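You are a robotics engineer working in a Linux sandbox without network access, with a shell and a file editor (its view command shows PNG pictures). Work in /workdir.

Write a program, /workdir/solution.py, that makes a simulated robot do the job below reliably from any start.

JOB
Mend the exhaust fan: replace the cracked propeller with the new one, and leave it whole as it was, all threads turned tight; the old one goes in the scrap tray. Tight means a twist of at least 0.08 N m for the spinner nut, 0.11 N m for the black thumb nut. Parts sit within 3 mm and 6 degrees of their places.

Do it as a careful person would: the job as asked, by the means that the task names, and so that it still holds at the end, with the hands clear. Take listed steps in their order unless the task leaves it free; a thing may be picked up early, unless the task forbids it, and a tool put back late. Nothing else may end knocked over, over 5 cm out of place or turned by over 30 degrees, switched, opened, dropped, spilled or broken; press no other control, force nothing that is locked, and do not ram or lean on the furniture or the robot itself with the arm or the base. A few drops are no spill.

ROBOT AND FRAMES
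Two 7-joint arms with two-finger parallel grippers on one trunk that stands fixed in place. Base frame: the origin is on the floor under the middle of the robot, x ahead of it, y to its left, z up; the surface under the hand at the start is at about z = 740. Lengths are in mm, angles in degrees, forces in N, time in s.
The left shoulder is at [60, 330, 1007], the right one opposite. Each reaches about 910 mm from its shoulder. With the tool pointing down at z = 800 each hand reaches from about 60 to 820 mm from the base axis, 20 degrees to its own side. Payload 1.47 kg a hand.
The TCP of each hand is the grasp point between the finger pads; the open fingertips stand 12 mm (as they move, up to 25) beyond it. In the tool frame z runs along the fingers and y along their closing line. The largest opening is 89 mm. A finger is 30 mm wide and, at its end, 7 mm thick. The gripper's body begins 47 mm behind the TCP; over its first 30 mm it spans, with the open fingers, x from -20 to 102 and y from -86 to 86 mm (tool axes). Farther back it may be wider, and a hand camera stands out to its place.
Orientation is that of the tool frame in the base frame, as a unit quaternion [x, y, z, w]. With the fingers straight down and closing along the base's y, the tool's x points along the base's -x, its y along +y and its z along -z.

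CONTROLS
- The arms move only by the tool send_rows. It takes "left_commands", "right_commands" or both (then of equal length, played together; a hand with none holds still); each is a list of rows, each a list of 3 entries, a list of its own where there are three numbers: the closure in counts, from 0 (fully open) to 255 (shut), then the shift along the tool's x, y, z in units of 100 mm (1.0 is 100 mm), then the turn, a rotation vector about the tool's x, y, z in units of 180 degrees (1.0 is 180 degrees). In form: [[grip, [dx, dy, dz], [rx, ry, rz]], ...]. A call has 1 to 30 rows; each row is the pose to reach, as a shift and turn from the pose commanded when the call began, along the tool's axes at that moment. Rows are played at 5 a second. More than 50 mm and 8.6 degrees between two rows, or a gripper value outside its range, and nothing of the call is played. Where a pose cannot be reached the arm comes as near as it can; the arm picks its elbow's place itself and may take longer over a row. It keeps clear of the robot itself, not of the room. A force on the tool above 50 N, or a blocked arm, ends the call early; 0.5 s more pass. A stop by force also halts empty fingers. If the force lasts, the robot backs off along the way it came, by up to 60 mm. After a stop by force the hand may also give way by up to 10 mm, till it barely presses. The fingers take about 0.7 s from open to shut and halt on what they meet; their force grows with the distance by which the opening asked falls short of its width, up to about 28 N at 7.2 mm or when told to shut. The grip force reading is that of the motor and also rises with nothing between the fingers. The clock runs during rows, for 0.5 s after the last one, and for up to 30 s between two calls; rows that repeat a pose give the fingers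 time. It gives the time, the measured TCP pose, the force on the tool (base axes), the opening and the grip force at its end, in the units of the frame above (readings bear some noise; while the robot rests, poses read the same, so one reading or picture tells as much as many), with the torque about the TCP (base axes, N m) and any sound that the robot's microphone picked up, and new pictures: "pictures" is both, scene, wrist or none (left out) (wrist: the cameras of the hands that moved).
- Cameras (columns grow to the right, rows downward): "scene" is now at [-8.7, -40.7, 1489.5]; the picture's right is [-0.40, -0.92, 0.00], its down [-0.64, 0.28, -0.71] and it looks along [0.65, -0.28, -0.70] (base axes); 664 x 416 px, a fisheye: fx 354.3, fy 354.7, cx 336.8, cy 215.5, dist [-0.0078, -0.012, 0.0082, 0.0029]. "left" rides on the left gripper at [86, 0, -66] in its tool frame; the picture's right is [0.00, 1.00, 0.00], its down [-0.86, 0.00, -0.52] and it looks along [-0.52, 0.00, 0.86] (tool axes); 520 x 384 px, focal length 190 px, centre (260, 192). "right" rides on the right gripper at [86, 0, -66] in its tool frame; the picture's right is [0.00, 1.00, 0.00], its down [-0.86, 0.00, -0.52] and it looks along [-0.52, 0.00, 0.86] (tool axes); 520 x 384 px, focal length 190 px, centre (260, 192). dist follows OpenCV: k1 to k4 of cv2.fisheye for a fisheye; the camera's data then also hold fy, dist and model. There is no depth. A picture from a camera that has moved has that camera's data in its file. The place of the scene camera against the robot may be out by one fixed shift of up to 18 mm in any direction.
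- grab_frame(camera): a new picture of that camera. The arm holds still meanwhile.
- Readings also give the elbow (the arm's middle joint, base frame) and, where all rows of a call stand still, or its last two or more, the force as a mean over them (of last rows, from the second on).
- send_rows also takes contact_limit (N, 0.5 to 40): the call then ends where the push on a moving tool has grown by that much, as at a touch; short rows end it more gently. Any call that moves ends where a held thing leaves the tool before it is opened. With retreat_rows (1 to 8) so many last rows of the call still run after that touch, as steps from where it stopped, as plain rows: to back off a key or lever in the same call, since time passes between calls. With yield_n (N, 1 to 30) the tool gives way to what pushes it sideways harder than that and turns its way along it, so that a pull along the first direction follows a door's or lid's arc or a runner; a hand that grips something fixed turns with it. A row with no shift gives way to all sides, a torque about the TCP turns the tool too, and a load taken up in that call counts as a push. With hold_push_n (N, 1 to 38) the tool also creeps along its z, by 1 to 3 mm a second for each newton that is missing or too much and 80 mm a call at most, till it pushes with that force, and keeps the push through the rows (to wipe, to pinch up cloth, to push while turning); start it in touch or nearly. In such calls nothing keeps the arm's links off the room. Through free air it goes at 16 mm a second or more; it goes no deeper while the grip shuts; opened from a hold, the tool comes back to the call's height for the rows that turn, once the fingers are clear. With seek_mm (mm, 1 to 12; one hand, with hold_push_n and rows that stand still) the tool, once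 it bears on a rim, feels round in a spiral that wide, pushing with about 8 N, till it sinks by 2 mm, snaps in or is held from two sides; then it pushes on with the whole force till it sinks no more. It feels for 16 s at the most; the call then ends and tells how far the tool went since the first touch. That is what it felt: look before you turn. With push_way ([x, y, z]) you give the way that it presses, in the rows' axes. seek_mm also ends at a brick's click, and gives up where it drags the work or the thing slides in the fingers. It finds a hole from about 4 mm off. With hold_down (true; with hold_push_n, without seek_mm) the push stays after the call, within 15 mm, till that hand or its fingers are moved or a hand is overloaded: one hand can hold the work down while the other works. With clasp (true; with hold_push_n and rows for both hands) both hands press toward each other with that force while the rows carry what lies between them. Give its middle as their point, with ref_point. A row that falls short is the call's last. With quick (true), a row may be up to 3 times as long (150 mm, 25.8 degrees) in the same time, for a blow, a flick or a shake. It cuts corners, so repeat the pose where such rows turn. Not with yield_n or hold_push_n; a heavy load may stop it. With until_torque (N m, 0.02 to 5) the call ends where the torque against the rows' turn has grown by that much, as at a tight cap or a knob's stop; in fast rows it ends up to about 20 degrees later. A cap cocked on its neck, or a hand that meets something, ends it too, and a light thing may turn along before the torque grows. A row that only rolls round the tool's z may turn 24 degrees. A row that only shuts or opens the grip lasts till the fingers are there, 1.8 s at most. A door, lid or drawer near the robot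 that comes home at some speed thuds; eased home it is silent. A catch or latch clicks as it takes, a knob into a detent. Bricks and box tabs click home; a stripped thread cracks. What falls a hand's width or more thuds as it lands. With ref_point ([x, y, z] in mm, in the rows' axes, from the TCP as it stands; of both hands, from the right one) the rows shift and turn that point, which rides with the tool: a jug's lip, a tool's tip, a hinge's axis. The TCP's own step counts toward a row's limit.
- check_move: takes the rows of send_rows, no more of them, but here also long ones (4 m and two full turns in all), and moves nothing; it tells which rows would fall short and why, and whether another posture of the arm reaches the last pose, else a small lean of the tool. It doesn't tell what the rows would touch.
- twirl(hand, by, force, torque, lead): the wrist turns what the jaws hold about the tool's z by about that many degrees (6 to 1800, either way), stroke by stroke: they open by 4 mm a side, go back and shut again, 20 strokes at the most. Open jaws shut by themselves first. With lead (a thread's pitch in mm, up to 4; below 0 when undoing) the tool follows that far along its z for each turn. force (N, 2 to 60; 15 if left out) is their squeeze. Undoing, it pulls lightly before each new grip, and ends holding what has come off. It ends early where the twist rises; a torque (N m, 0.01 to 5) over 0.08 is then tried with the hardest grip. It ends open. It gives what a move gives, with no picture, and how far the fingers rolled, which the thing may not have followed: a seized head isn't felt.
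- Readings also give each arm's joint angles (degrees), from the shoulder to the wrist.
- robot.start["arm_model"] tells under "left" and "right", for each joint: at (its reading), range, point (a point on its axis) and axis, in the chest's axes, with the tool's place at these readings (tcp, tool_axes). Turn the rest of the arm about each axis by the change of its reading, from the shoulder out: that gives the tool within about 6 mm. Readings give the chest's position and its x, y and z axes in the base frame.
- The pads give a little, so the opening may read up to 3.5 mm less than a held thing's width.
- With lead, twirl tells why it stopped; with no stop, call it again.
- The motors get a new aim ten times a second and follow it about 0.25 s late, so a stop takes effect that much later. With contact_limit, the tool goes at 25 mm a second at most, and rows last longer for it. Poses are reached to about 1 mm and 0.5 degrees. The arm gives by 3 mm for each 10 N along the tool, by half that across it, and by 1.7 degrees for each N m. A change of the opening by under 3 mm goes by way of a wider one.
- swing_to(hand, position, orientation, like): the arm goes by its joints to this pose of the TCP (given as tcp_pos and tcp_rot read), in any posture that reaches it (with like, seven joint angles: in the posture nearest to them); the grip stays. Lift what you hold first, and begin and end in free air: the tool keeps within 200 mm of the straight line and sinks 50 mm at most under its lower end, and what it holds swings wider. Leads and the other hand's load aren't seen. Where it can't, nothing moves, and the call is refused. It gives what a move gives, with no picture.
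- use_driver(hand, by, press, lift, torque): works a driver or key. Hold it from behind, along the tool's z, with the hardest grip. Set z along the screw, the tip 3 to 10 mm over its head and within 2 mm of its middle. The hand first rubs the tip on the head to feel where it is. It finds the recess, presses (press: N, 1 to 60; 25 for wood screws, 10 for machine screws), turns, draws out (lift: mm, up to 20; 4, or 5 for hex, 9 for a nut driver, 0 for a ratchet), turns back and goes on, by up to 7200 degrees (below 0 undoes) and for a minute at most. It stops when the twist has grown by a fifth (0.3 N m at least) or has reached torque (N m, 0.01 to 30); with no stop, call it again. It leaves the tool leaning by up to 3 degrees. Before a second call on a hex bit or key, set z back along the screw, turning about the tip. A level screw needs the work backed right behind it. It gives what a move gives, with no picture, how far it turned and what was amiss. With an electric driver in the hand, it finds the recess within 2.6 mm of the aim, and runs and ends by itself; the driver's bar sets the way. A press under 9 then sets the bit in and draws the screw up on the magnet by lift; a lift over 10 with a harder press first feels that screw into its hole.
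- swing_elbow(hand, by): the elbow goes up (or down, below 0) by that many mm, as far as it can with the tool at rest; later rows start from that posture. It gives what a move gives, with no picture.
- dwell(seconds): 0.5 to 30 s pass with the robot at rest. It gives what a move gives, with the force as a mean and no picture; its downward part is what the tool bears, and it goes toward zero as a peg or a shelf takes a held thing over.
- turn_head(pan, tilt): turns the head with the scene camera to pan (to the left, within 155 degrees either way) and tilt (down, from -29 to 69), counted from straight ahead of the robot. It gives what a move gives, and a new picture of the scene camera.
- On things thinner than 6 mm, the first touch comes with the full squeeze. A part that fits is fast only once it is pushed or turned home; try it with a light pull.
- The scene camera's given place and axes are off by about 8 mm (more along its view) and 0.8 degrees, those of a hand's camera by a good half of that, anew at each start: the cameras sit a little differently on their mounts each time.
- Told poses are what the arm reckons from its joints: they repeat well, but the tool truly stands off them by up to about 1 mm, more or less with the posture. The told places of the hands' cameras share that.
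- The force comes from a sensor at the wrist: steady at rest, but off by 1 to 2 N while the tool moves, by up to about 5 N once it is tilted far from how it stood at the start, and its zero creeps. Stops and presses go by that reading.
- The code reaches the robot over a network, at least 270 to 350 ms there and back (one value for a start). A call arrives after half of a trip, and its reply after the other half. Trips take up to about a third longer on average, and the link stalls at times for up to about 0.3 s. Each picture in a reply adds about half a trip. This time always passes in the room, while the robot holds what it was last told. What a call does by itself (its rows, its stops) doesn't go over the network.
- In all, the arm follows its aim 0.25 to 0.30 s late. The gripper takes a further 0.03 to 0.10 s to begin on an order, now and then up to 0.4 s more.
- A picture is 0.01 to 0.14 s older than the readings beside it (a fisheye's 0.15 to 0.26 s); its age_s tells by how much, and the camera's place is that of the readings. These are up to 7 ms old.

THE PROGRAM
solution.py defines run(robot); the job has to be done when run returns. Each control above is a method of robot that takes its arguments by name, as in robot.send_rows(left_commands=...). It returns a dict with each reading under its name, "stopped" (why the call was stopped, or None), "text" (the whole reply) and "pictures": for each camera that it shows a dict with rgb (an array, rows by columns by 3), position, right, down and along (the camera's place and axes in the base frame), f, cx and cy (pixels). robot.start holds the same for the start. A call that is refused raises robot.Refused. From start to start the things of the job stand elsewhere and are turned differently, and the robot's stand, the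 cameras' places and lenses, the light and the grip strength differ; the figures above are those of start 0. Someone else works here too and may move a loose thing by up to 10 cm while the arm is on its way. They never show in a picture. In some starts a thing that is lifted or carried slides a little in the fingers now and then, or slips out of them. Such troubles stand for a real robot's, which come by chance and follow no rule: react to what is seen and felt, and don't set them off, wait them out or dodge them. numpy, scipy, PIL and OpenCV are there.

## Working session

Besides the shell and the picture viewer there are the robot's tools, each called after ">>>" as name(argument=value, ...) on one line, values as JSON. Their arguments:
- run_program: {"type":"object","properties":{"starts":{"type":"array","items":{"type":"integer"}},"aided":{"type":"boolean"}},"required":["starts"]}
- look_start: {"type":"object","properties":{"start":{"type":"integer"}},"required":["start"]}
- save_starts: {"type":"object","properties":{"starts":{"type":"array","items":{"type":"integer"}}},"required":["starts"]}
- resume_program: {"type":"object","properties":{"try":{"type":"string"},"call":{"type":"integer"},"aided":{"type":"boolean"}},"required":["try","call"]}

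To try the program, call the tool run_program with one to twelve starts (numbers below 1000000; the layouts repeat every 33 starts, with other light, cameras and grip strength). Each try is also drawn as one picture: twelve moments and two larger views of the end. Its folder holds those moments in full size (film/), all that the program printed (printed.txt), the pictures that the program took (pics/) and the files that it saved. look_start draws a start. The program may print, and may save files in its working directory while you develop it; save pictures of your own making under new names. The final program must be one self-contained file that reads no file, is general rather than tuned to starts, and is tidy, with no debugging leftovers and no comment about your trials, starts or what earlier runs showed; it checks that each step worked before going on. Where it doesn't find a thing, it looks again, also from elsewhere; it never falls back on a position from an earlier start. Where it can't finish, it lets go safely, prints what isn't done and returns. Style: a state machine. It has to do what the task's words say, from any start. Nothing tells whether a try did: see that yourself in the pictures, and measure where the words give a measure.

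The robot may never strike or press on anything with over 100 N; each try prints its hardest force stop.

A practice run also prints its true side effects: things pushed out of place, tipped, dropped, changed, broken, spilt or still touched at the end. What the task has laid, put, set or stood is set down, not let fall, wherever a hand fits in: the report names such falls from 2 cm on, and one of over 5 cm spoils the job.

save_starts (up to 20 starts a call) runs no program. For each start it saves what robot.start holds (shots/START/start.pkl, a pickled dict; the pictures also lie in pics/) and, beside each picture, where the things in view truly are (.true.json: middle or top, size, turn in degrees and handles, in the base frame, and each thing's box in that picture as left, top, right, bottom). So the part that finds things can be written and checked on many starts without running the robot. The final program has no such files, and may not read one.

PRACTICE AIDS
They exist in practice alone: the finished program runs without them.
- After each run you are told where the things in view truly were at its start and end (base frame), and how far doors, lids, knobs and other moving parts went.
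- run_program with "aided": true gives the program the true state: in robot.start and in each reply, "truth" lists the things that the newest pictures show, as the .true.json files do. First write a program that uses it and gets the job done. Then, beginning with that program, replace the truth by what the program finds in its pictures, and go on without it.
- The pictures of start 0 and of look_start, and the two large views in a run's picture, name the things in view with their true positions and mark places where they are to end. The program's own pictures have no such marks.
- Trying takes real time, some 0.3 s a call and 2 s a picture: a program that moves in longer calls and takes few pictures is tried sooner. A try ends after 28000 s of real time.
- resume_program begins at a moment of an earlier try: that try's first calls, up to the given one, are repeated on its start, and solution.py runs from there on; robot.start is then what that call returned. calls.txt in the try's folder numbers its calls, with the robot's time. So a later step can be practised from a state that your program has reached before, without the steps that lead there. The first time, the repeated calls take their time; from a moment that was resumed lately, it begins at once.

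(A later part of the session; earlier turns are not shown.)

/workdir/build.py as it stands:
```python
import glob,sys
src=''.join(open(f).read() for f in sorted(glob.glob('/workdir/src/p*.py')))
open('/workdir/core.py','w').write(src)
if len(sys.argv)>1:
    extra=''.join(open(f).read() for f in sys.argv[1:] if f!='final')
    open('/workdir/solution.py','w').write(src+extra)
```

```bash
cd /workdir && ls && grep -E "check_hold|fit_tabs|TROUBLE|AIMED|seek" runs/026_start12[68]/log.txt | cut -c1-220 | head -80
```

```text
build.py
core.py
dev.py
dev1.py
devlog.py
ed1.py
ex1.py
ex10.py
ex11.py
ex12.py
ex13.py
ex2.py
ex3.py
ex4.py
ex5.py
ex6.py
ex7.py
ex8.py
ex9.py
final_v1.py
lg.sh
lib0.py
mk_samples.py
mont.py
pics
pk.py
reg1.py
runs
samples.py
shots
show.py
solution.py
src
src_v1
src_v2
src_v3
src_v4
src_v5
start0
t1.py
t10.py
t11.py
t12.py
t13.py
t14.py
t15.py
t16.py
t17.py
t18.py
t19.py
t2.py
t20.py
t21.py
t22.py
t23.py
t24.py
t25.py
t26.py
t27.py
t28.py
t29.py
t3.py
t30.py
t31.py
t32.py
t33.py
t34.py
t35.py
t36.py
t37.py
t38.py
t39.py
t4.py
t40.py
t41.py
t5.py
t6.py
t7.py
t8.py
t9.py
tl.sh
tools_list.py
v
runs/026_start126/log.txt: 156  511.8     fit_part[check_hold](new propeller, [647.8 89.6 826.2]) -> [0.00 -0.50]
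runs/026_start126/log.txt: 156  511.8 AIMED OFF new propeller [-2.4 0.0 0.0]
runs/026_start126/log.txt: 171  551.3     fit_part[check_hold](spinner nut, [647.7 88.6 826.7]) -> [-0.50 0.50]
runs/026_start126/log.txt: 171  551.3 AIMED OFF spinner nut [1.4 1.6 0.0]
runs/026_start126/log.txt: 201  652.2     fit_tabs([389.4 158.4 740.0]) -> ([389.21 158.54 740.00] 134.53)
runs/026_start126/log.txt: 207  668.8     fit_part[check_hold](guard, [649.0 90.4 834.9]) -> [2.50 2.00]
runs/026_start126/log.txt: 207  668.8     fit_tabs([649.0 90.4 834.9]) -> ([648.77 92.74 834.90] 136.81)
runs/026_start126/log.txt: 207  668.8 TROUBLE offer Trouble('the guard has shifted in the fingers')
runs/026_start126/log.txt: 217  694.2     fit_tabs([389.8 159.9 740.0]) -> ([389.61 159.76 740.00] 136.97)
runs/026_start126/log.txt: 223  710.8     fit_part[check_hold](guard, [649.8 90.3 834.3]) -> [1.00 1.50]
runs/026_start126/log.txt: 223  710.8     fit_tabs([649.8 90.3 834.3]) -> ([650.39 90.39 834.30] 134.27)
runs/026_start126/log.txt: 223  710.8 AIMED OFF guard [1.4 1.9 0.0]
runs/026_start126/log.txt: 226  720.0   seek l n3 <[649.9 90.7 823.3] 224.8 0> e[-1.1 -1.6 -11.0] F[-0.2 0.0 -0.1] Tz-0.020 w34.0 J1/7=-1/80 ['the left tool went since the first touch: [-1.7, -1.6, -11.0]', 'stopped in r
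runs/026_start126/log.txt: 229  725.1     fit_tabs([649.6 90.6 802.0]) -> ([650.20 90.67 802.00] 134.44)
runs/026_start126/log.txt: 237  749.3     fit_part[check_hold](thumb nut, [564.4 176.9 834.9]) -> [0.00 0.00]
runs/026_start126/log.txt: 237  749.3 AIMED OFF thumb nut [-1.3 -2.2 0.0]
runs/026_start126/log.txt: 241  767.8   seek l n3 <[564.4 177.5 810.5] 281.7 0> e[1.6 3.0 -4.5] F[0.3 -1.0 0.9] Tz0.010 w20.4 J1/7=-2/125 ['the left tool went since the first touch: [1.2, 3.1, -4.3]', 'stopped in row 3 (
runs/026_start126/log.txt: 279  885.9     fit_part[check_hold](thumb nut, [735.0 4.5 835.8]) -> [0.00 0.00]
runs/026_start126/log.txt: 279  885.9 AIMED OFF thumb nut [-0.0 2.4 0.0]
runs/026_start126/log.txt: 283  903.2   seek l n3 <[734.0 4.3 814.0] 208.5 22> e[-0.5 -3.1 -4.1] F[-0.4 -0.5 -0.4] Tz-0.019 w20.0 J1/7=30/71 ['the left tool went since the first touch: [-1.4, -3.4, -4.4]', 'stopped in ro
runs/026_start126/log.txt: 336 1068.1     fit_tabs([647.6 91.9 802.0]) -> ([647.64 92.04 802.00] 133.52)
runs/026_start128/log.txt:  68  238.7 TROUBLE set_down Trouble('the thumb nut has left the fingers')
runs/026_start128/log.txt: 151  492.1     fit_part[check_hold](new propeller, [599.1 40.8 826.5]) -> [0.00 0.00]
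runs/026_start128/log.txt: 151  492.1 AIMED OFF new propeller [1.0 -1.7 0.0]
runs/026_start128/log.txt: 154  504.4   seek r n3 <[599.2 41.3 785.5] 214.3 0> e[-0.8 2.0 -35.8] F[-0.1 0.3 0.4] Tz0.010 w31.8 J1/7=26/7 ['the right tool went since the first touch: [-1.6, 1.8, -35.9]', 'stopped in row 3
runs/026_start128/log.txt: 167  537.6     fit_part[check_hold](spinner nut, [599.5 41.0 825.9]) -> [0.00 0.00]
runs/026_start128/log.txt: 167  537.6 AIMED OFF spinner nut [-0.8 0.9 0.0]
runs/026_start128/log.txt: 201  648.4     fit_tabs([343.9 160.0 740.0]) -> ([343.93 160.38 740.00] 135.29)
runs/026_start128/log.txt: 207  665.2     fit_part[check_hold](guard, [598.4 40.5 835.6]) -> [3.00 2.50]
runs/026_start128/log.txt: 207  665.2     fit_tabs([598.4 40.5 835.6]) -> ([598.58 43.70 835.60] 133.98)
runs/026_start128/log.txt: 207  665.2 TROUBLE offer Trouble('the guard has shifted in the fingers')
runs/026_start128/log.txt: 210  671.8 TROUBLE set_down Trouble('the guard has left the fingers')
runs/026_start128/log.txt: 213  678.8     fit_tabs([402.1 136.7 740.0]) -> ([402.64 136.93 740.00] 105.55)
runs/026_start128/log.txt: 215  685.7     fit_tabs([402.6 137.0 740.0]) -> ([402.52 137.20 740.00] 105.52)
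runs/026_start128/log.txt: 230  726.4     fit_tabs([347.7 156.0 740.0]) -> ([347.79 156.53 740.00] 105.51)
runs/026_start128/log.txt: 234  738.7     fit_tabs([347.5 156.7 740.0]) -> ([347.77 156.76 740.00] 105.45)
runs/026_start128/log.txt: 240  755.5     fit_part[check_hold](guard, [597.9 42.1 834.7]) -> [1.00 0.50]
runs/026_start128/log.txt: 240  755.5     fit_tabs([597.9 42.1 834.7]) -> ([597.59 41.85 834.70] 134.42)
runs/026_start128/log.txt: 240  755.5 AIMED OFF guard [-0.4 1.3 0.0]
runs/026_start128/log.txt: 245  766.4     fit_tabs([597.5 41.8 802.0]) -> ([596.63 42.64 802.00] 134.35)
runs/026_start128/log.txt: 253  790.6     fit_part[check_hold](thumb nut, [511.7 128.6 835.4]) -> [0.00 -0.50]
runs/026_start128/log.txt: 253  790.6 AIMED OFF thumb nut [-0.6 -2.0 0.0]
runs/026_start128/log.txt: 257  808.0   seek l n3 <[511.7 129.3 810.2] 275.0 0> e[0.2 2.8 -4.3] F[-0.4 -1.1 0.1] Tz0.010 w20.4 J1/7=-3/126 ['the left tool went since the first touch: [-0.1, 3.5, -4.2]', 'stopped in row 3
runs/026_start128/log.txt: 309  950.6     fit_part[check_hold](thumb nut, [682.5 -45.0 835.2]) -> [0.00 0.00]
runs/026_start128/log.txt: 309  950.6 AIMED OFF thumb nut [0.8 1.2 0.0]
runs/026_start128/log.txt: 328 1008.5 TROUBLE start_thread Trouble('the thumb nut does not take the thread')
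runs/026_start128/log.txt: 351 1070.6     fit_part[check_hold](thumb nut, [681.9 -44.3 834.9]) -> [-0.50 0.00]
runs/026_start128/log.txt: 353 1078.6 TROUBLE offer Trouble('the thumb nut slides over its stud, so it is upside down')
runs/026_start128/log.txt: 401 1221.4     fit_part[check_hold](thumb nut, [681.3 -43.3 835.8]) -> [-0.50 0.00]
runs/026_start128/log.txt: 452 1369.5     fit_tabs([596.7 42.8 802.0]) -> ([596.29 42.41 802.00] 134.40)
```

```bash
cd /workdir && python3 build.py final && wc -l solution.py && sed -n 1,420p solution.py
```

```text
1875 solution.py
"""Mend the exhaust fan: swap the cracked propeller for the new one.

Lengths are in mm, angles in degrees and forces in N, all in the robot's base frame.
"""
import math
from collections import Counter
from contextlib import suppress
from dataclasses import dataclass, field, replace
from enum import Enum
from functools import lru_cache
from itertools import product

import cv2
import numpy as np
from scipy.optimize import least_squares
from scipy.spatial.transform import Rotation

UP = np.array([0.0, 0.0, 1.0])

# The fan and the things round it. Heights of the fan's features are given above the floor.
TABLE_Z = 740.0
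PLATE_Z, PLATE_HALF, PLATE_CORNER = 802.0, 105.0, 14.0
STUD_RADIUS, STUD_TOP = 121.6, 813.0
DUCT_RADIUS, LEG_OFFSET, STRUT_TOP, MOTOR_RADIUS, MOTOR_TOP, SHAFT_TOP = 80.0, 88.0, 747.0, 33.0, 763.0, 804.0
GUARD_RING, TAB_HALF, TAB_THICKNESS = 87.5, 7.5, 2.0
TRAY_HALF, TRAY_FLOOR, TRAY_RIM = 95.0, 744.0, 765.0


# ---------------------------------------------------------------- geometry

def unit(angle):
    """Level unit vector (or vectors) with this bearing."""
    angle = np.radians(angle)
    return np.stack([np.cos(angle), np.sin(angle), np.zeros_like(angle)], axis=-1)


def bearing(vector):
    return math.degrees(math.atan2(vector[1], vector[0]))


def wrap(angle, period=360.0):
    return (angle + period / 2) % period - period / 2


def at(point, z):
    return np.array([point[0], point[1], z], float)


def apart(a, b):
    """Level distance between points."""
    return np.linalg.norm((a - b)[..., :2], axis=-1)


def tilted(tilt, way):
    """The direction that lies so far off the upright, toward this bearing."""
    return math.cos(math.radians(tilt)) * UP + math.sin(math.radians(tilt)) * unit(way)


CIRCLE = unit(np.arange(0.0, 360.0, 7.5))


def hoop(axis):
    """Unit vectors all round an axis."""
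    across = np.cross(axis, UP if abs(axis[2]) < 0.99 else unit(0.0))
    return CIRCLE[:, :2] @ np.array([across, np.cross(axis, across)]) / np.linalg.norm(across)


def first_of(results):
    return next((result for result in results if result is not None), None)


@dataclass
class Spot:
    """Where a thing is: a point on its axis, how it is turned, and where its axis points."""
    point: np.ndarray
    yaw: float = 0.0
    axis: np.ndarray = field(default_factory=UP.copy)

    @property
    def upright(self):
        return self.axis[2] > 0.99


# ---------------------------------------------------------------- pictures

def ramp(value, low, high):
    return np.clip((value - low) / (high - low), 0.0, 1.0)


def shares(rgb):
    """Each colour channel against the mean of the three, and that mean (1 is the table's)."""
    level = rgb.mean(axis=-1)
    share = rgb / (level[..., None] + 0.04)
    return share[..., 0], share[..., 1], share[..., 2], level


def cream(rgb):
    r, g, b, level = shares(rgb)
    return ramp(r - b, 0.05, 0.10) * ramp(r - b, 0.42, 0.30) * ramp(level, 0.62, 0.82)


def teal(rgb):
    r, g, b, level = shares(rgb)
    glare = ramp(level, 0.9, 1.5)
    return ramp(g - r, 0.35 - 0.31 * glare, 0.65 - 0.55 * glare) * ramp(b - g, 0.35 - 0.22 * glare, 0.20 - 0.12 * glare)


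def blue(rgb):
    r, g, b, _ = shares(rgb)
    return ramp(b - r, 0.22, 0.42) * ramp(b - g, 0.15, 0.28)


def brown(rgb):
    r, g, b, _ = shares(rgb)
    return ramp(r - g, 0.16, 0.26) * ramp(r - g, 0.85, 0.65) * ramp(b, 0.30, 0.42) * ramp(g - b, 0.08, 0.16)


def red(rgb):
    r, g, b, _ = shares(rgb)
    return ramp(r - g, 0.45, 0.80) * ramp(g - b, 0.30, 0.15)


def black(rgb):
    r, _, b, level = shares(rgb)
    return ramp(level, 0.62, 0.48) * ramp(abs(r - b), 0.40, 0.25)


def dark(rgb):
    r, _, b, level = shares(rgb)
    return ramp(level, 0.90, 0.76) * ramp(abs(r - b), 0.30, 0.18)


def white(rgb):
    r, _, b, level = shares(rgb)
    return ramp(level, 1.15, 1.35) * ramp(r - b, 0.13, 0.08)


def table_colour(rgb):
    """The colour of the grey that fills most of a picture."""
    pixels = rgb[::3, ::3].reshape(-1, 3).astype(np.float32) + 1
    level = pixels.mean(axis=1)
    grey = pixels[(np.ptp(pixels, axis=1) < 0.18 * level) & (level > 50) & (level < 180)]
    if len(grey) < 200:
        return np.full(3, 120.0, np.float32)
    level = grey.mean(axis=1, keepdims=True)
    return np.median(grey / level, axis=0) * np.median(level)


class View:
    """A picture, scaled so that the table reads (1, 1, 1), with the pose of its camera."""

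    def __init__(self, picture, position=None, axes=None, grey=None):
        self.picture = picture
        self.grey = table_colour(picture["rgb"]) if grey is None else grey
        self.rgb = picture["rgb"].astype(np.float32) / self.grey.astype(np.float32)
        self.told_position = np.array(picture["position"] if position is None else position, float)
        self.told_axes = np.array([picture[k] for k in ("right", "down", "along")] if axes is None else axes, float)
        self.position, self.axes = self.told_position, self.told_axes

    def remount(self, error):
        """Apply a mounting error: a shift and a turn, both in the camera's own axes."""
        self.position = self.told_position + error[:3] @ self.told_axes
        self.axes = cv2.Rodrigues(np.radians(error[3:]))[0].T @ self.told_axes
        return self

    def project(self, points):
        q = (points - self.position) @ self.axes.T
        p = self.picture
        if p.get("model") == "fisheye":
            radius = np.hypot(q[..., 0], q[..., 1]) + 1e-9
            angle = np.arctan2(radius, q[..., 2])
            scale = angle * np.polyval([*p["dist"][::-1], 1.0], angle ** 2) / radius
        else:
            scale = 1.0 / np.maximum(q[..., 2], 1e-3)
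        return np.stack([p["cx"] - 0.5 + p["f"] * q[..., 0] * scale,
                         p["cy"] - 0.5 + p.get("fy", p["f"]) * q[..., 1] * scale], axis=-1)

    def behind(self, points, z):
        """Where the lines of sight through the points are at this height."""
        sights = points - self.position
        return self.position + sights * (z - self.position[2]) / sights[..., 2:]

    def read(self, pixels):
        """Colours at these pixels, and which of them lie in the picture."""
        pixels = np.clip(pixels, -10, 10000).astype(np.float32)
        flat = pixels.reshape(-1, pixels.shape[-2], 2)
        rgb = cv2.remap(self.rgb, flat, None, cv2.INTER_LINEAR, borderMode=cv2.BORDER_REPLICATE)
        rows, columns = self.rgb.shape[:2]
        seen = (pixels >= 0).all(axis=-1) & (pixels[..., 0] <= columns - 1) & (pixels[..., 1] <= rows - 1)
        return rgb.reshape(*pixels.shape[:-1], 3), seen

    def share(self, colour, points):
        """How much of this colour lies at those of the points that are in the picture."""
        rgb, seen = self.read(self.project(points))
        return float(colour(rgb)[seen].mean()) if seen.any() else 0.0

    def plan(self, centre, half, step, yaw=0.0):
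        """The level plane through centre as seen from above: points, colours, in-picture mask."""
        x, y = grid(half, step, -yaw)
        points = np.stack([x, y, np.zeros_like(x)], axis=-1) + centre
        return (points, *self.read(self.project(points)))

    def edges(self, points, normals, reach, border):
        """Look along each normal for an edge that border(inner, outer) likes.

        Gives the edges' pixels, their normals in the picture and which points had one.
        """
        pixels = self.project(points)
        along = self.project(points + 0.5 * np.cross(UP, normals)) - pixels
        across = np.stack([along[:, 1], -along[:, 0]], axis=1)
        across *= np.sign(((self.project(points + 0.5 * normals) - pixels) * across).sum(axis=1))[:, None]
        across /= np.linalg.norm(across, axis=1, keepdims=True) + 1e-9
        ticks = np.arange(-reach - 2.0, reach + 2.01, 0.5)
        rgb, seen = self.read(pixels[:, None] + ticks[:, None] * across[:, None])
        slope = np.linalg.norm(rgb[:, 5:-3] - rgb[:, 3:-5], axis=-1)
        fit = border(rgb[:, :-8], rgb[:, 8:]) * seen[:, :-8] * seen[:, 8:]
        ticks = ticks[4:-4]
        score = slope * fit * (1 - 0.4 * (ticks / reach) ** 2)
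        index, best = np.arange(len(points)), score.argmax(axis=1)
        near = np.clip(best[:, None] + np.arange(-3, 4), 0, len(ticks) - 1)
        weight = np.maximum(slope[index[:, None], near] - 0.4 * slope[index, best, None], 0) + 1e-9
        offset = (weight * ticks[near]).sum(axis=1) / weight.sum(axis=1)
        return pixels + offset[:, None] * across, across, (score[index, best] > 0.025) & (fit[index, best] > 0.3)


def crossing(views, points):
    """Where the lines of sight through the points meet, and by how much they miss each other."""
    sights = [point - view.position for view, point in zip(views, points)]
    across = [np.eye(3) - np.outer(sight, sight) / (sight @ sight) for sight in sights]
    meeting = np.linalg.pinv(sum(across)) @ sum(plane @ point for plane, point in zip(across, points))
    return meeting, sum(np.linalg.norm(plane @ (meeting - point)) for plane, point in zip(across, points))


def fit_outline(views, outline, start, spread, border, reaches):
    """Fit outline(values, view) -> (points, normals) to the edges in the views.

    spread says how far each value may lie from its start; reaches are the search widths in
    pixels, round by round. Gives the values and which points of the outline an edge agrees with.
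    """
    start, spread = np.array(start, float), np.array(spread, float)
    values = start

    def misses(trial):
        return np.concatenate([((view.project(outline(trial, view)[0]) - pixels) * across).sum(axis=1)
                               for view, (pixels, across, _) in zip(views, found)])

    for reach in reaches:
        found = [view.edges(*outline(values, view), reach, border) for view in views]
        usable = np.concatenate([f[2] for f in found])
        scale = max(0.35, reach / 8)

        def residuals(trial):
            miss = misses(trial)[usable] / scale
            return np.concatenate([np.sign(miss) * np.sqrt(np.log1p(miss ** 2)), (trial - start) / spread])

        values = least_squares(residuals, values, method="lm", xtol=1e-5, ftol=1e-4, max_nfev=40 * len(start)).x
    return values, usable & (abs(misses(values)) < 0.9)


def rounded_square(half, corner, spacing):
    """Points and outward normals of a square with round corners, about the origin."""
    run = np.linspace(corner - half, half - corner, round(2 * (half - corner) / spacing) + 1)
    bend = np.array([22.5, 45.0, 67.5])
    points, normals = [], []
    for side in (0.0, 90.0, 180.0, 270.0):
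        out, on = unit(side), unit(side + 90)
        points += [half * out + run[:, None] * on, (half - corner) * (out + on) + corner * unit(side + bend)]
        normals += [np.tile(out, (len(run), 1)), unit(side + bend)]
    return np.concatenate(points), np.concatenate(normals)


def turned(vectors, yaw):
    return vectors @ np.array([unit(yaw), unit(yaw + 90), UP])


def match(values, kernel):
    """Sum of the values under kernel, with the kernel's middle on each cell."""
    return cv2.filter2D(values.astype(np.float32), -1, kernel.astype(np.float32), borderType=cv2.BORDER_CONSTANT)


def likeness(values, pattern, window):
    """Correlation of the values with a pattern, inside the window, with their middle on each cell."""
    window = window / window.sum()
    pattern = pattern - (pattern * window).sum()
    variance = np.maximum(match(values ** 2, window) - match(values, window) ** 2, 0) + 0.0016
    return match(values, pattern * window) / np.sqrt(variance * (pattern ** 2 * window).sum())


def disc(cells):
    return cv2.getStructuringElement(cv2.MORPH_ELLIPSE, (2 * round(cells) + 1,) * 2)


def grid(half, step, yaw=0.0):
    """Coordinates of a square grid's cells in axes turned by yaw."""
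    ticks = np.arange(-round(half / step), round(half / step) + 1) * step
    x, y = np.meshgrid(ticks, ticks, indexing="ij")
    c, s = unit(yaw)[:2]
    return c * x + s * y, c * y - s * x


def contrast(inside, outside):
    return inside / inside.sum() - outside / outside.sum()


def peak(score, points):
    index = np.unravel_index(score.argmax(), score.shape)
    return float(score[index]), points[index].copy()


# ---------------------------------------------------------------- the parts

@dataclass(frozen=True)
class Kind:
    """A kind of part. Heights are counted from its foot."""
    name: str
    colour: object
    rings: tuple      # (radius, height) pairs that outline the round piece the fingers hold
    holes: tuple      # (radius, height) pairs of the mouths of its bore
    mark: float       # height of the point on its axis that is looked for
    span: float       # radius of the whole part
    grasp: float      # height of the fingertips when they hold it
    seat: float       # the foot's height above the floor when it is on the fan
    entry: float      # the foot's height above the floor where it meets its stud or shaft
    pitch: float = 0.0
    tight: float = 0.0    # the twist in N m from which it counts as tight

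    @property
    def width(self):
        return 2 * max(radius for radius, _ in self.rings)

    @property
    def height(self):
        return self.rings[-1][1]

    @property
    def bladed(self):
        return bool(self.holes) and not self.pitch

    @property
    def least_opening(self):
        """Fingers that shut farther than this do not hold it, however it lies."""
        return min(self.width, self.height) - 4

    @property
    def open_grip(self):
        return grip_for(self.width + 11)


NUT = Kind("thumb nut", dark, rings=((10.1, 0), (10.1, 12)), holes=((2.6, 0), (2.6, 12)),
           mark=6, span=11, grasp=1.5, seat=804, entry=813, pitch=0.8, tight=0.11)
SPINNER = Kind("spinner nut", red, rings=((11.3, 0), (11.3, 10.5), (9.0, 14.3), (3.0, 16)), holes=((3.6, 0),),
               mark=8, span=12, grasp=3, seat=793, entry=804, pitch=1.0, tight=0.08)
GUARD = Kind("guard", teal, rings=((16.8, 20), (16.8, 27.5), (14.5, 30)), holes=(),
             mark=25, span=130, grasp=21, seat=802, entry=813)
OLD = Kind("cracked propeller", brown, rings=((15.6, 0), (15.6, 26)), holes=((4.3, 26),),
           mark=26, span=76, grasp=18, seat=767, entry=804)
NEW = replace(OLD, name="new propeller", colour=blue)
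BLADE_HEIGHT = 12.0


def propeller_score(kind, rgb, seen, step):
    """How much each cell of a plan looks like the middle of a propeller."""
    distance = np.hypot(*grid(95, step))
    kernel = contrast(distance < 70, distance > 85) + contrast(distance < 15, distance > 85)
    return match(kind.colour(rgb) * seen, kernel) / 1.5


def darkness(level, step):
    """How dark a plan is: as it shows, and without the gaps too narrow for a thumb nut, such as between the guard's wires."""
    closed = cv2.morphologyEx(level, cv2.MORPH_CLOSE, disc(6.0 / step))
    return [-np.log(level), ramp(closed, 0.9, 0.7) * np.log(closed / level) - np.log(closed)]


def knob_score(kind, rgb, seen, step):
    """How much each cell of a plan looks like the middle of a solid round piece that stands out on all sides."""
    radius = kind.width / 2
    x, y = grid(radius + 13, step)
    distance, sector = np.hypot(x, y), np.floor(np.degrees(np.arctan2(y, x)) / 45) % 8
    core = (distance < radius - 2.5) / (distance < radius - 2.5).sum()
    rims = [(distance > radius + 7) & (distance < radius + 13) & (sector == index) for index in range(8)]

    def standing_out(values):
        return match(cv2.erode(values, np.ones((2, 2))), core) - np.max([match(values, rim / rim.sum()) for rim in rims], axis=0)

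    plans = [2 * values for values in darkness(rgb.mean(axis=-1) + 0.05, step)] if kind is NUT else [kind.colour(rgb)]
    return np.max([standing_out(values) for values in plans], axis=0) * ramp(match(kind.colour(rgb) * seen, core), 0.5, 0.8)


def spot_part(view, kind, guess, radius, others=()):
    """Rough foot point of a part that stands at guess's height within radius of it, or None.

    others are the foot points of like parts that are not the one sought.
    """
    step, score_of, height = (3.0, propeller_score, BLADE_HEIGHT) if kind.bladed else (1.5, knob_score, kind.mark)
    points, rgb, seen = view.plan(guess + height * UP, radius + (95 if kind.bladed else 30), step)
    allowed = apart(points, guess) <= radius
    for other in others:
        allowed &= apart(points, view.behind(other + height * UP, guess[2] + height)) > kind.width
    score, point = peak(score_of(kind, rgb, seen, step) * allowed, points)
    return at(point, guess[2]) if score > 0.5 else None


def shadings(kind, rgb, step):
    """Plans in which the part reads high and what is round it low; a black part's bore reads higher, another's low."""
    if kind is NUT:
        return darkness(np.clip(rgb.mean(axis=-1), 0.1, 1.0), step)

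    def filled(values):
        return cv2.morphologyEx(values, cv2.MORPH_CLOSE, disc(6.5 / step))

    cover, level = kind.colour(rgb), rgb.max(axis=-1)
    lit = ramp(level / (filled(cover * level) + 0.01), 0.5, 0.8) if kind.holes else 1
    return [lit * (cover if kind.bladed else filled(cover))]


def stencil(view, kind, mark, axis, step):
    """How the round piece of a part with this mark and axis reads in a plan through the mark, and the window to match."""
    middle, directions = round((kind.width / 2 + 11) / step), hoop(axis)

    def shape(rings):
```

```bash
cd /workdir && sed -n 420,900p solution.py
```

```text
    def shape(rings):
        image = np.zeros((2 * middle + 1,) * 2, np.float32)
        if rings:
            points = np.concatenate([mark + (radius - step / 2) * directions + (height - kind.mark) * axis for radius, height in rings])
            cells = (view.behind(points, mark[2]) - mark)[:, 1::-1] / step + middle
            cv2.fillConvexPoly(image, cv2.convexHull(np.round(16 * cells).astype(np.int32)), 1.0, shift=4)
        return image

    body, top_shows = shape(kind.rings), axis @ (view.position - mark) > 0
    bore = shape([hole for hole in kind.holes if (hole[1] > 0) == top_shows])
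    window = shape([(10, kind.height)]) if kind.bladed else cv2.dilate(body, disc(5 / step))
    return body + (1.5 if kind is NUT else -1) * bore, window


def match_part(view, kind, mark, radius, axes=(UP,), step=0.5):
    """For each axis, how well the part matches within radius of mark, and where on the level plane through it."""
    points, rgb, seen = view.plan(mark, radius + kind.width / 2 + 11, step)
    plans, near = shadings(kind, rgb, step), (apart(points, mark) <= radius) & seen
    stencils = (stencil(view, kind, mark, axis, step) for axis in axes)
    return [peak(np.max([likeness(values, *shape) for values in plans], axis=0) * near, points) for shape in stencils]


def fit_part(view, kind, foot, radius=8):
    """Exact foot point of a part that stands upright at foot's height and near it, or None."""
    (score, mark), = match_part(view, kind, foot + kind.mark * UP, radius)
    return at(mark, foot[2]) if score > 0.45 else None


def wide_axis(views, kind, mark):
    """The axis of a guard or a propeller: the one that puts its rim where the pictures show it."""
    radii, height = ((71.0, 79.0), BLADE_HEIGHT) if kind.bladed else ((GUARD_RING - 1, GUARD_RING + 3), TAB_THICKNESS)
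    foot = mark - kind.mark * UP
    if kind is GUARD and any(tabs and apart(tabs.point, foot) < 2.5 for tabs in (fit_tabs(view, foot) for view in views)):
        return UP

    def rim_score(axis):
        points = mark + (height - kind.mark) * axis + np.array(radii)[:, None, None] * hoop(axis)
        score = 0.0
        for view in views:
            (inner, outer), seen = view.read(view.project(points))
            edge = kind.colour(inner) - kind.colour(outer) if kind.bladed else ramp(inner[:, 2] / (outer[:, 2] + 0.02), 1.05, 1.3)
            score += (edge * seen.all(axis=0)).mean()
        return score

    axis = max((tilted(tilt, way) for tilt in range(0, 56 if kind.bladed else 40, 2) for way in range(0, 360, 6)), key=rim_score)
    return axis if axis[2] < 0.99 else UP


def blade_yaw(view, kind, foot):
    """Bearing of a propeller's blades, up to quarter turns."""
    angles = np.arange(0.0, 360.0, 3.0)
    points = foot + BLADE_HEIGHT * UP + np.arange(30.0, 62.0, 2.0)[:, None, None] * unit(angles)
    rgb, seen = view.read(view.project(points))
    known = seen * (1 - black(rgb))
    cover = kind.colour(rgb)
    wave = ((cover - (cover * known).sum() / (known.sum() + 1e-6)) * known * np.exp(4j * np.radians(angles))).sum()
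    return math.degrees(np.angle(wave)) / 4


def tab_outline():
    """Points and normals round the guard's two tabs, for a guard that lies along x."""
    run = np.arange(GUARD_RING + 8, STUD_RADIUS + 0.1, 2.5)[:, None] * unit(0.0)
    end = unit(np.arange(-75.0, 76.0, 15.0))
    sides = [np.tile(unit(angle), (len(run), 1)) for angle in (90.0, -90.0)]
    normals = np.concatenate([*sides, end])
    points = np.concatenate([run, run, np.tile(STUD_RADIUS * unit(0.0), (len(end), 1))]) + TAB_HALF * normals
    return np.concatenate([points, -points]) + UP * TAB_THICKNESS, np.concatenate([normals, -normals])


TAB_POINTS, TAB_NORMALS = tab_outline()


def tab_border(inner, outer):
    return white(inner) * ramp(inner[..., 2] - outer[..., 2], 0.05, 0.15)


def fit_tabs(view, foot):
    """The guard's place and the bearing of its tabs, or None."""
    angles = np.arange(0.0, 180.0, 1.0)
    run = np.concatenate([np.arange(-116.0, -95.0, 2.0), np.arange(96.0, 117.0, 2.0)])[:, None, None]

    def whiteness(sideways):
        rgb, seen = view.read(view.project(foot + UP * TAB_THICKNESS + run * unit(angles) + sideways * unit(angles + 90)))
        return (white(rgb) * seen).mean(axis=0)

    yaw = angles[(whiteness(-4) + whiteness(0) + whiteness(4) - whiteness(-12) - whiteness(12)).argmax()]
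    values, agreed = fit_outline([view], lambda v, _: (turned(TAB_POINTS, v[2]) + at(v, foot[2]), turned(TAB_NORMALS, v[2])),
                                 [*foot[:2], yaw], (5, 5, 5), tab_border, (6, 3))
    return Spot(at(values, foot[2]), values[2]) if agreed.reshape(2, -1).mean(axis=1).min() > 0.3 else None


def triangulate(views, kind, marks):
    """The mark and the axis of a part that two views show roughly at these marks; or None."""
    axes = [UP] + [-UP] * (kind is SPINNER) + list(unit(np.arange(0.0, 360.0 if kind is SPINNER else 180.0, 12.0))) * bool(kind.pitch)
    for radius, step in ((max(kind.width, 0.6 * kind.span), 1.0), (8, 0.75), (3, 0.5)):
        matches = zip(*(match_part(view, kind, mark, radius, axes, step) for view, mark in zip(views, marks)))
        axis, best = max(zip(axes, matches), key=lambda entry: np.mean([score for score, _ in entry[1]]) + 0.035 * abs(entry[0][2]))
        scores, points = zip(*best)
        mark, miss = crossing(views, points)
        if not TABLE_Z - 30 < mark[2] < PLATE_Z + 60:
            return None
        marks = [mark] * len(views)
    resting = TABLE_Z + (kind.mark if axis[2] else kind.width / 2)
    if miss > 4 or min(scores) < 0.5 or np.mean(scores) < 0.66 or mark[2] < resting - 8:
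        return None
    if mark[2] < resting + kind.width / 4.5:
        mark = np.mean([view.behind(point, resting) for view, point in zip(views, points)], axis=0)
    elif not kind.pitch:
        axis = wide_axis(views, kind, mark)
    return mark, axis


def find_part(views, kind, guess, radius, others=()):
    """Exact place of a part near guess, on the table or above it, from two views; or None.

    A guard whose tabs do not show has no yaw.
    """
    for z in (guess[2], TABLE_Z, PLATE_Z + 8):
        feet = [spot_part(view, kind, at(guess, z), radius, others) for view in views]
        if all(foot is not None for foot in feet):
            found = triangulate(views, kind, [foot + kind.mark * UP for foot in feet])
            if found:
                mark, axis = found
                foot = mark - kind.mark * axis
                if kind is GUARD:
                    tabs = first_of(fit_tabs(view, foot) for view in views)
                    return Spot(foot, tabs and tabs.yaw, axis)
                return Spot(foot, blade_yaw(views[0], kind, foot) if kind.bladed else 0.0, axis)
    return None


# ---------------------------------------------------------------- the fan, the tray, the table

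PLATE_POINTS, PLATE_NORMALS = rounded_square(PLATE_HALF, PLATE_CORNER, 7.0)


def plate_border(inner, outer):
    return cream(inner) * (1 - 0.9 * cream(outer)) * ramp(outer.mean(axis=-1), 0.35, 0.50)


def plate_outline(values, view):
    """The plate's edge for a fan at (x, y) whose studs lie along the given bearing."""
    points = turned(PLATE_POINTS, values[2] + 45) + at(values, PLATE_Z)
    normals = turned(PLATE_NORMALS, values[2] + 45)
    flank_shows = ((view.position - points) * normals).sum(axis=1) > 0
    return points - 2 * UP * flank_shows[:, None], normals


def spot_fan(view, guess, radius):
    """Rough place of the cream plate within radius of guess, or None."""
    step = 4.0
    points, rgb, seen = view.plan(at(guess, PLATE_Z), radius + 170, step)
    values = (cream(rgb) - 0.4) * seen * (1 - black(rgb))
    near = apart(points, guess) <= radius
    best, spot = 0.3, None
    for yaw in np.arange(0.0, 90.0, 5.0):
        x, y = grid(170, step, yaw + 45)
        box = np.maximum(abs(x), abs(y))
        kernel = contrast((box < PLATE_HALF) & (np.hypot(x, y) > 92), (box > PLATE_HALF) & (box < PLATE_HALF + 14))
        score, point = peak(match(values, kernel) * near, points)
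        if score > best:
            best, spot = score, Spot(point, yaw)
    return spot


def fit_fan(view, fan):
    """Exact place of the fan near where it was, or None unless two sides at right angles agree."""
    values, agreed = fit_outline([view], plate_outline, [*fan.point[:2], fan.yaw], (30, 30, 10), plate_border, (12, 5, 3))
    sides = agreed.reshape(2, 2, -1).sum(axis=(0, 2))
    if sides.min() < 8 or sides.sum() < 28:
        return None
    return Spot(at(values, PLATE_Z), values[2])


def find_fan(view, fan):
    """The fan's exact place, where it was or as far off as it may have been pushed; or None."""
    found = fit_fan(view, fan)
    if found is None or apart(found.point, fan.point) > 6:
        rough = spot_fan(view, fan.point, 140)
        if rough is not None:
            return fit_fan(view, Spot(rough.point, fan.yaw + wrap(rough.yaw - fan.yaw, 90)))
    return found


def calibrate(views, fan):
    """The hand camera's mounting error and the fan's place, from several views of the plate."""
    def outline(values, view):
        index = 9 + 6 * views.index(view)
        return plate_outline(values, view.remount(values[3:9] + values[index:index + 6]))

    start = [*fan.point[:2], fan.yaw] + [0.0] * (6 + 6 * len(views))
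    spread = [50, 50, 20] + [5, 5, 5, 0.5, 0.5, 0.5] + [0.3, 0.3, 0.3, 0.05, 0.05, 0.05] * len(views)
    values, agreed = fit_outline(views, outline, start, spread, plate_border, (18, 8, 4, 3))
    if agreed.reshape(len(views), -1).sum(axis=1).min() < 45:
        return None
    return values[3:9], Spot(at(values, PLATE_Z), values[2])


def studs(fan):
    """The two studs' points at the plate's height, the one nearer to the robot first."""
    return sorted((fan.point + STUD_RADIUS * unit(fan.yaw + turn) for turn in (0, 180)), key=lambda point: point[0])


def off_plate(fan, points):
    """How far the points lie outside the plate, seen from above."""
    return abs(turned(points - fan.point, -fan.yaw - 45)[..., :2]).max(axis=-1) - PLATE_HALF


def fan_solids(fan, points):
    """The pieces of the fan, each as (how far the points are beside it, its top)."""
    x, y = np.moveaxis(abs(turned(points - fan.point, -fan.yaw - 45)[..., :2]), -1, 0)
    radius = np.hypot(x, y)
    plate = np.max([off_plate(fan, points), DUCT_RADIUS - radius, PLATE_Z - 5 - points[..., 2]], axis=0)
    return [(plate, PLATE_Z), (abs(radius - DUCT_RADIUS - 2) - 2, PLATE_Z), (np.hypot(x - LEG_OFFSET, y - LEG_OFFSET) - 8, PLATE_Z),
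            (np.maximum(np.minimum(x, y) - 6, radius - DUCT_RADIUS), STRUT_TOP), (radius - MOTOR_RADIUS, MOTOR_TOP),
            (radius - 4, SHAFT_TOP), *((apart(points, stud) - 3, STUD_TOP) for stud in studs(fan))]


def tray_solids(tray, points):
    box = abs(turned(points - tray.point, -tray.yaw)[..., :2]).max(axis=-1) - TRAY_HALF
    return [(box, TRAY_FLOOR), (abs(box + 3) - 4, TRAY_RIM)]


def part_solids(kind, foot, points):
    radius = apart(points, foot)
    return [(radius - kind.width / 2, foot[2] + kind.height), (radius - min(kind.span, GUARD_RING), foot[2] + 0.6 * kind.height)]


def nut_share(view, stud):
    """How much of a thumb nut shows on this stud, from 0 to 1."""
    return view.share(dark, at(stud, NUT.seat + NUT.height) + 6.5 * CIRCLE)


def neutral(rgb):
    r, g, b, level = shares(rgb)
    return (np.maximum(abs(r - b), abs(r + b - 2 * g)) < 0.11) & (level > 0.5)


FLOOR_POINTS, FLOOR_NORMALS = rounded_square(TRAY_HALF - 7, 16.0, 8.0)


def floor_outline(values, view):
    """The edge of the tray's floor, or its rim where that hides the floor."""
    normals = turned(FLOOR_NORMALS, values[2])
    floor = turned(FLOOR_POINTS, values[2]) + at(values, TRAY_FLOOR)
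    rim = floor + 5 * normals + UP * (TRAY_RIM - TRAY_FLOOR)
    extents = [((edge - view.position) * normals).sum(axis=1) / (view.position[2] - edge[:, 2]) for edge in (floor, rim)]
    return np.where((extents[0] < extents[1])[:, None], floor, rim), normals


def floor_border(inner, outer):
    level = outer.mean(axis=-1)
    return neutral(inner) * ramp(inner.mean(axis=-1) - level, 0.05, 0.25) * (level > 0.35) * (brown(outer) < 0.3)


def spot_tray(view, guess, radius, least):
    """Rough place of the tray, a light grey square between darker walls, within radius of guess; or None."""
    step, run = 3.0, 45
    shrink = (view.position[2] - TRAY_RIM) / (view.position[2] - TRAY_FLOOR)
    best, spot = least, None
    for yaw in np.arange(0.0, 90.0, 4.0):
        points, rgb, seen = view.plan(at(guess, TRAY_RIM), radius + 110, step, yaw)
        known = (seen & (brown(rgb) < 0.3) & (rgb.mean(axis=-1) > 0.35)).astype(np.float32)
        level = np.log(rgb.mean(axis=-1) + 0.05)
        sides = []
        for axis, sign in ((0, 1), (1, 1), (0, -1), (1, -1)):
            away = sign * unit(yaw + 90 * axis) @ (guess - view.position)
            offset = min(TRAY_HALF - 2, (TRAY_HALF - 7) * shrink - away * (1 - shrink))
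            both = np.roll(known, sign, axis) * np.roll(known, -sign, axis)
            drop = ramp(np.roll(level, sign, axis) - np.roll(level, -sign, axis), 0.06, 0.20) * both
            drop = cv2.dilate(drop.astype(np.float32), np.ones((3, 1) if axis == 0 else (1, 3)))
            window = (run, 1) if axis == 0 else (1, run)
            side = (cv2.blur(drop, window) + 0.04) / (cv2.blur(both, window) + 0.12)
            sides.append(np.roll(np.minimum(side, 1), -sign * round(offset / step), axis))
        stained = cv2.blur(known * ~neutral(rgb), (run, run))
        score = (np.mean(sides, axis=0) + np.min(sides, axis=0)) / 2 - 2 * stained
        score, point = peak(score * (apart(points, guess) <= radius), points)
        if score > best:
            best, spot = score, Spot(at(point, TRAY_FLOOR), yaw)
    return spot


def fit_tray(view, tray):
    """Exact place of the tray near where it was, or None unless two sides at right angles agree."""
    values, agreed = fit_outline([view], floor_outline, [*tray.point[:2], tray.yaw], (15, 15, 5), floor_border, (10, 5))
    return Spot(at(values, TRAY_FLOOR), values[2]) if agreed.reshape(2, 2, -1).sum(axis=(0, 2)).min() >= 8 else None


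def find_tray(view, guess, radius):
    """Place of the tray within radius of guess, or None."""
    rough = spot_tray(view, guess, radius, 0.55)
    return rough and (fit_tray(view, rough) or rough)


def free_place(views, fan, wish, span, taken, usable):
    """The bare spot of table nearest to wish with room for a part of this span, or None.

    Where a white arm hides the table in one view, the next one counts. taken lists (point, span)
    of places to keep clear; usable(points) masks where the hand can work.
    """
    step, bare, hidden = 5.0, False, True
    for view in views:
        points, rgb, seen = view.plan(at(wish, TABLE_Z), 420, step)
        bright = rgb.mean(axis=-1) > 1.45
        bare, hidden = bare | hidden & seen & neutral(rgb) & ~bright, hidden & bright
    bare = cv2.medianBlur(bare.astype(np.uint8), 3)
    room = cv2.distanceTransform(np.pad(bare, 1), cv2.DIST_L2, 5)[1:-1, 1:-1] * step
    for point, other in taken:
        room = np.minimum(room, apart(points, point) - other)
    fits = (room > span + 12) & (off_plate(fan, points) > max(span + 15, 120)) & usable(points)
    score = np.minimum(room - span, 45) * 3 - apart(points, wish)
    return peak(np.where(fits, score, -np.inf), points)[1] if fits.any() else None


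# ---------------------------------------------------------------- the arms

SHUT, FULL_OPENING = 255, 88.8
FINGER_LENGTH, WRIST_LENGTH, SHOULDER_OFFSET, ARM_REACH = 25.0, 247.0, 76.0, 632.0
LEANS = (-22.0, -12.0, 0.0, 12.0, 22.0, 32.0, 45.0, 60.0)
POINTING_DOWN = Rotation.from_quat([0, 1, 0, 0])


class Trouble(Exception):
    """A step did not work out; it may be tried again."""


class Place(Enum):
    FAN = "on the fan"
    TABLE = "on the table"
    TRAY = "in the tray"
    HAND = "in a hand"
    LOST = "somewhere near its spot"


@dataclass(eq=False)
class Part:
    """One part, and what is known about it."""
    kind: Kind
    stud: int = None
    place: Place = Place.FAN
    spot: Spot = None
    undone: float = 0.0    # how far a nut is turned back from its seat
    tight: bool = False
    shifts: int = 0        # how often it was seen to have shifted in the fingers


@dataclass
class Hold:
    """A part in the fingers."""
    part: Part
    hang: float          # the fingertips' height over its foot
    twist: float         # its yaw against the hand's
    lean: float          # the hand's lean for setting it down
    tilt: float = 0.0    # how far its axis is then off the upright, toward the camera's side


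@dataclass(frozen=True)
class Pose:
    """Where the fingertips are, the hand's yaw, and how far it leans to reach farther."""
    tip: np.ndarray
    yaw: float
    lean: float = 0.0

    @property
    def grip_point(self):
        return np.array([-self.lean / 4, 0.0, FINGER_LENGTH])

    def tool(self):
        rotation = Rotation.from_euler("ZY", [self.yaw, self.lean], degrees=True) * POINTING_DOWN
        return self.tip - rotation.apply(self.grip_point), rotation

    def shifted(self, shift):
        return replace(self, tip=self.tip + shift)

    def raised(self, rise):
        return self.shifted(rise * UP)

    def at_height(self, z, line=UP):
        return replace(self, tip=self.tip + line * (z - self.tip[2]) / line[2])

    def turned_to(self, yaw):
        return replace(self, yaw=yaw)

    def toward(self, other, share):
        return Pose(self.tip + share * (other.tip - self.tip), self.yaw + share * (other.yaw - self.yaw),
                    self.lean + share * (other.lean - self.lean))

    def hull(self, opening):
        """Points on the outside of the hand."""
        position, rotation = self.tool()
        return position + rotation.apply(hand_shape(opening).copy())


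@lru_cache
def hand_shape(opening):
    """Points on the fingers, the gripper's body and the wrist, in the tool's axes."""
    points = []
    for up in range(0, 72, 8):
        half, thick = np.interp(up, (40, 55), (15, 10)), np.interp(up, (0, 20, 40, 55), (7, 12, 22, 30))
        points += product((-half, 0, half), np.outer((-1, 1), opening / 2 + np.linspace(0, thick, 3)).flat, [up])
    across = np.linspace(-1, 1, 11) * (opening / 2 + 34)
    points += product(np.linspace(-20, 20, 5), across, (72, 87, 102))
    points += product(np.linspace(35, 102, 6), (-35, -12, 12, 35), [72])
    points += [(*(48 * direction[:2]), up) for direction in CIRCLE[::4] for up in range(105, 260, 25)]
    return np.array(points) * [1, 1, -1] + FINGER_LENGTH * UP


def finger_dip(lean):
    """How far a leaning finger's corner hangs below the grip point."""
    return (15 - abs(lean) / 4) * math.sin(math.radians(abs(lean)))


def half_stroke(lean):
    """How far the wrist can turn either way about the upright with this lean."""
    return 119.0 if not lean else 54.0 if lean < 25 else 45.0


def grip_for(opening):
    return round(SHUT * (1 - min(opening / FULL_OPENING, 1)))


class Arm:
    """One arm with its gripper and its camera."""

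    def __init__(self, robot, name):
        self.robot, self.name = robot, name
        self.side = 1 if name == "left" else -1
        self.shoulder = np.array(robot.start["chest position"]) + [60.0, 330.0 * self.side, 0.0]
        self.grip, self.hold, self.mount_error = 0, None, None
        self.parked = self.cramped = False
        self.take_readings(robot.start)
        self.start_afresh(Pose(self.position, self.facing(self.position)))
        picture = robot.start["pictures"][name]
        self.eye = self.rotation.inv().apply(np.array(picture["position"]) - self.position)
        self.eye_axes = self.rotation.inv().apply([picture[axis] for axis in ("right", "down", "along")])
        self.grey = table_colour(picture["rgb"])

    def take_readings(self, reply):
        self.reply = reply
        self.position = np.array(reply[self.name + "_tcp_pos"], float)
        self.rotation = Rotation.from_quat(reply[self.name + "_tcp_rot"])
        self.force = np.array(reply[self.name + "_wrist_force"], float)
        self.opening = reply[self.name + "_gripper_width"]

    @property
    def twist(self):
        """The torque about the upright through the fingertips; a nut that is tightened makes it rise."""
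        lever = -self.rotation.apply(self.pose.grip_point) / 1000
        return self.reply[self.name + "_wrist_torque"][2] + np.cross(lever, self.force)[2]

    def measured(self, near):
        """The pose that the readings give, with its angles counted near to those of near."""
        x, y, _ = self.rotation.as_matrix().T
        lean = math.degrees(math.asin(np.clip(x[2], -1, 1)))
        pose = Pose(self.position, near.yaw + wrap(bearing(y) - 90 - near.yaw), near.lean if abs(lean - near.lean) < 2 else lean)
        return replace(pose, tip=self.position + self.rotation.apply(pose.grip_point))

    def start_afresh(self, near):
        """Take the measured pose as the commanded one, from which the next rows count."""
        self.pose, self.aim = self.measured(near), (self.position, self.rotation)

    # ---- what the arm can reach

    def facing(self, point):
        """The yaw with the camera on the far side, where the wrist is in the middle of its range."""
        return bearing(point - self.shoulder) + 180

    def nearest_yaw(self, point, yaw, period):
        return self.facing(point) + wrap(yaw - self.facing(point), period)

    def reaches(self, pose):
        position, rotation = pose.tool()
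        wrist = position - rotation.apply(WRIST_LENGTH * UP) - self.shoulder
        within = math.hypot(math.hypot(*wrist[:2]) - SHOULDER_OFFSET, wrist[2]) <= ARM_REACH
        return within and abs(pose.yaw - self.facing(pose.tip)) < 125

    def lean_for(self, tips, turn=0.0):
        """The least lean with which the hand, turned that far from facing them, gets to all the points."""
        return next((lean for lean in (0.0, 12.0, 22.0, 32.0)
                     if all(self.reaches(Pose(tip, self.facing(tip) + turn, lean)) for tip in tips)), 45.0)
```

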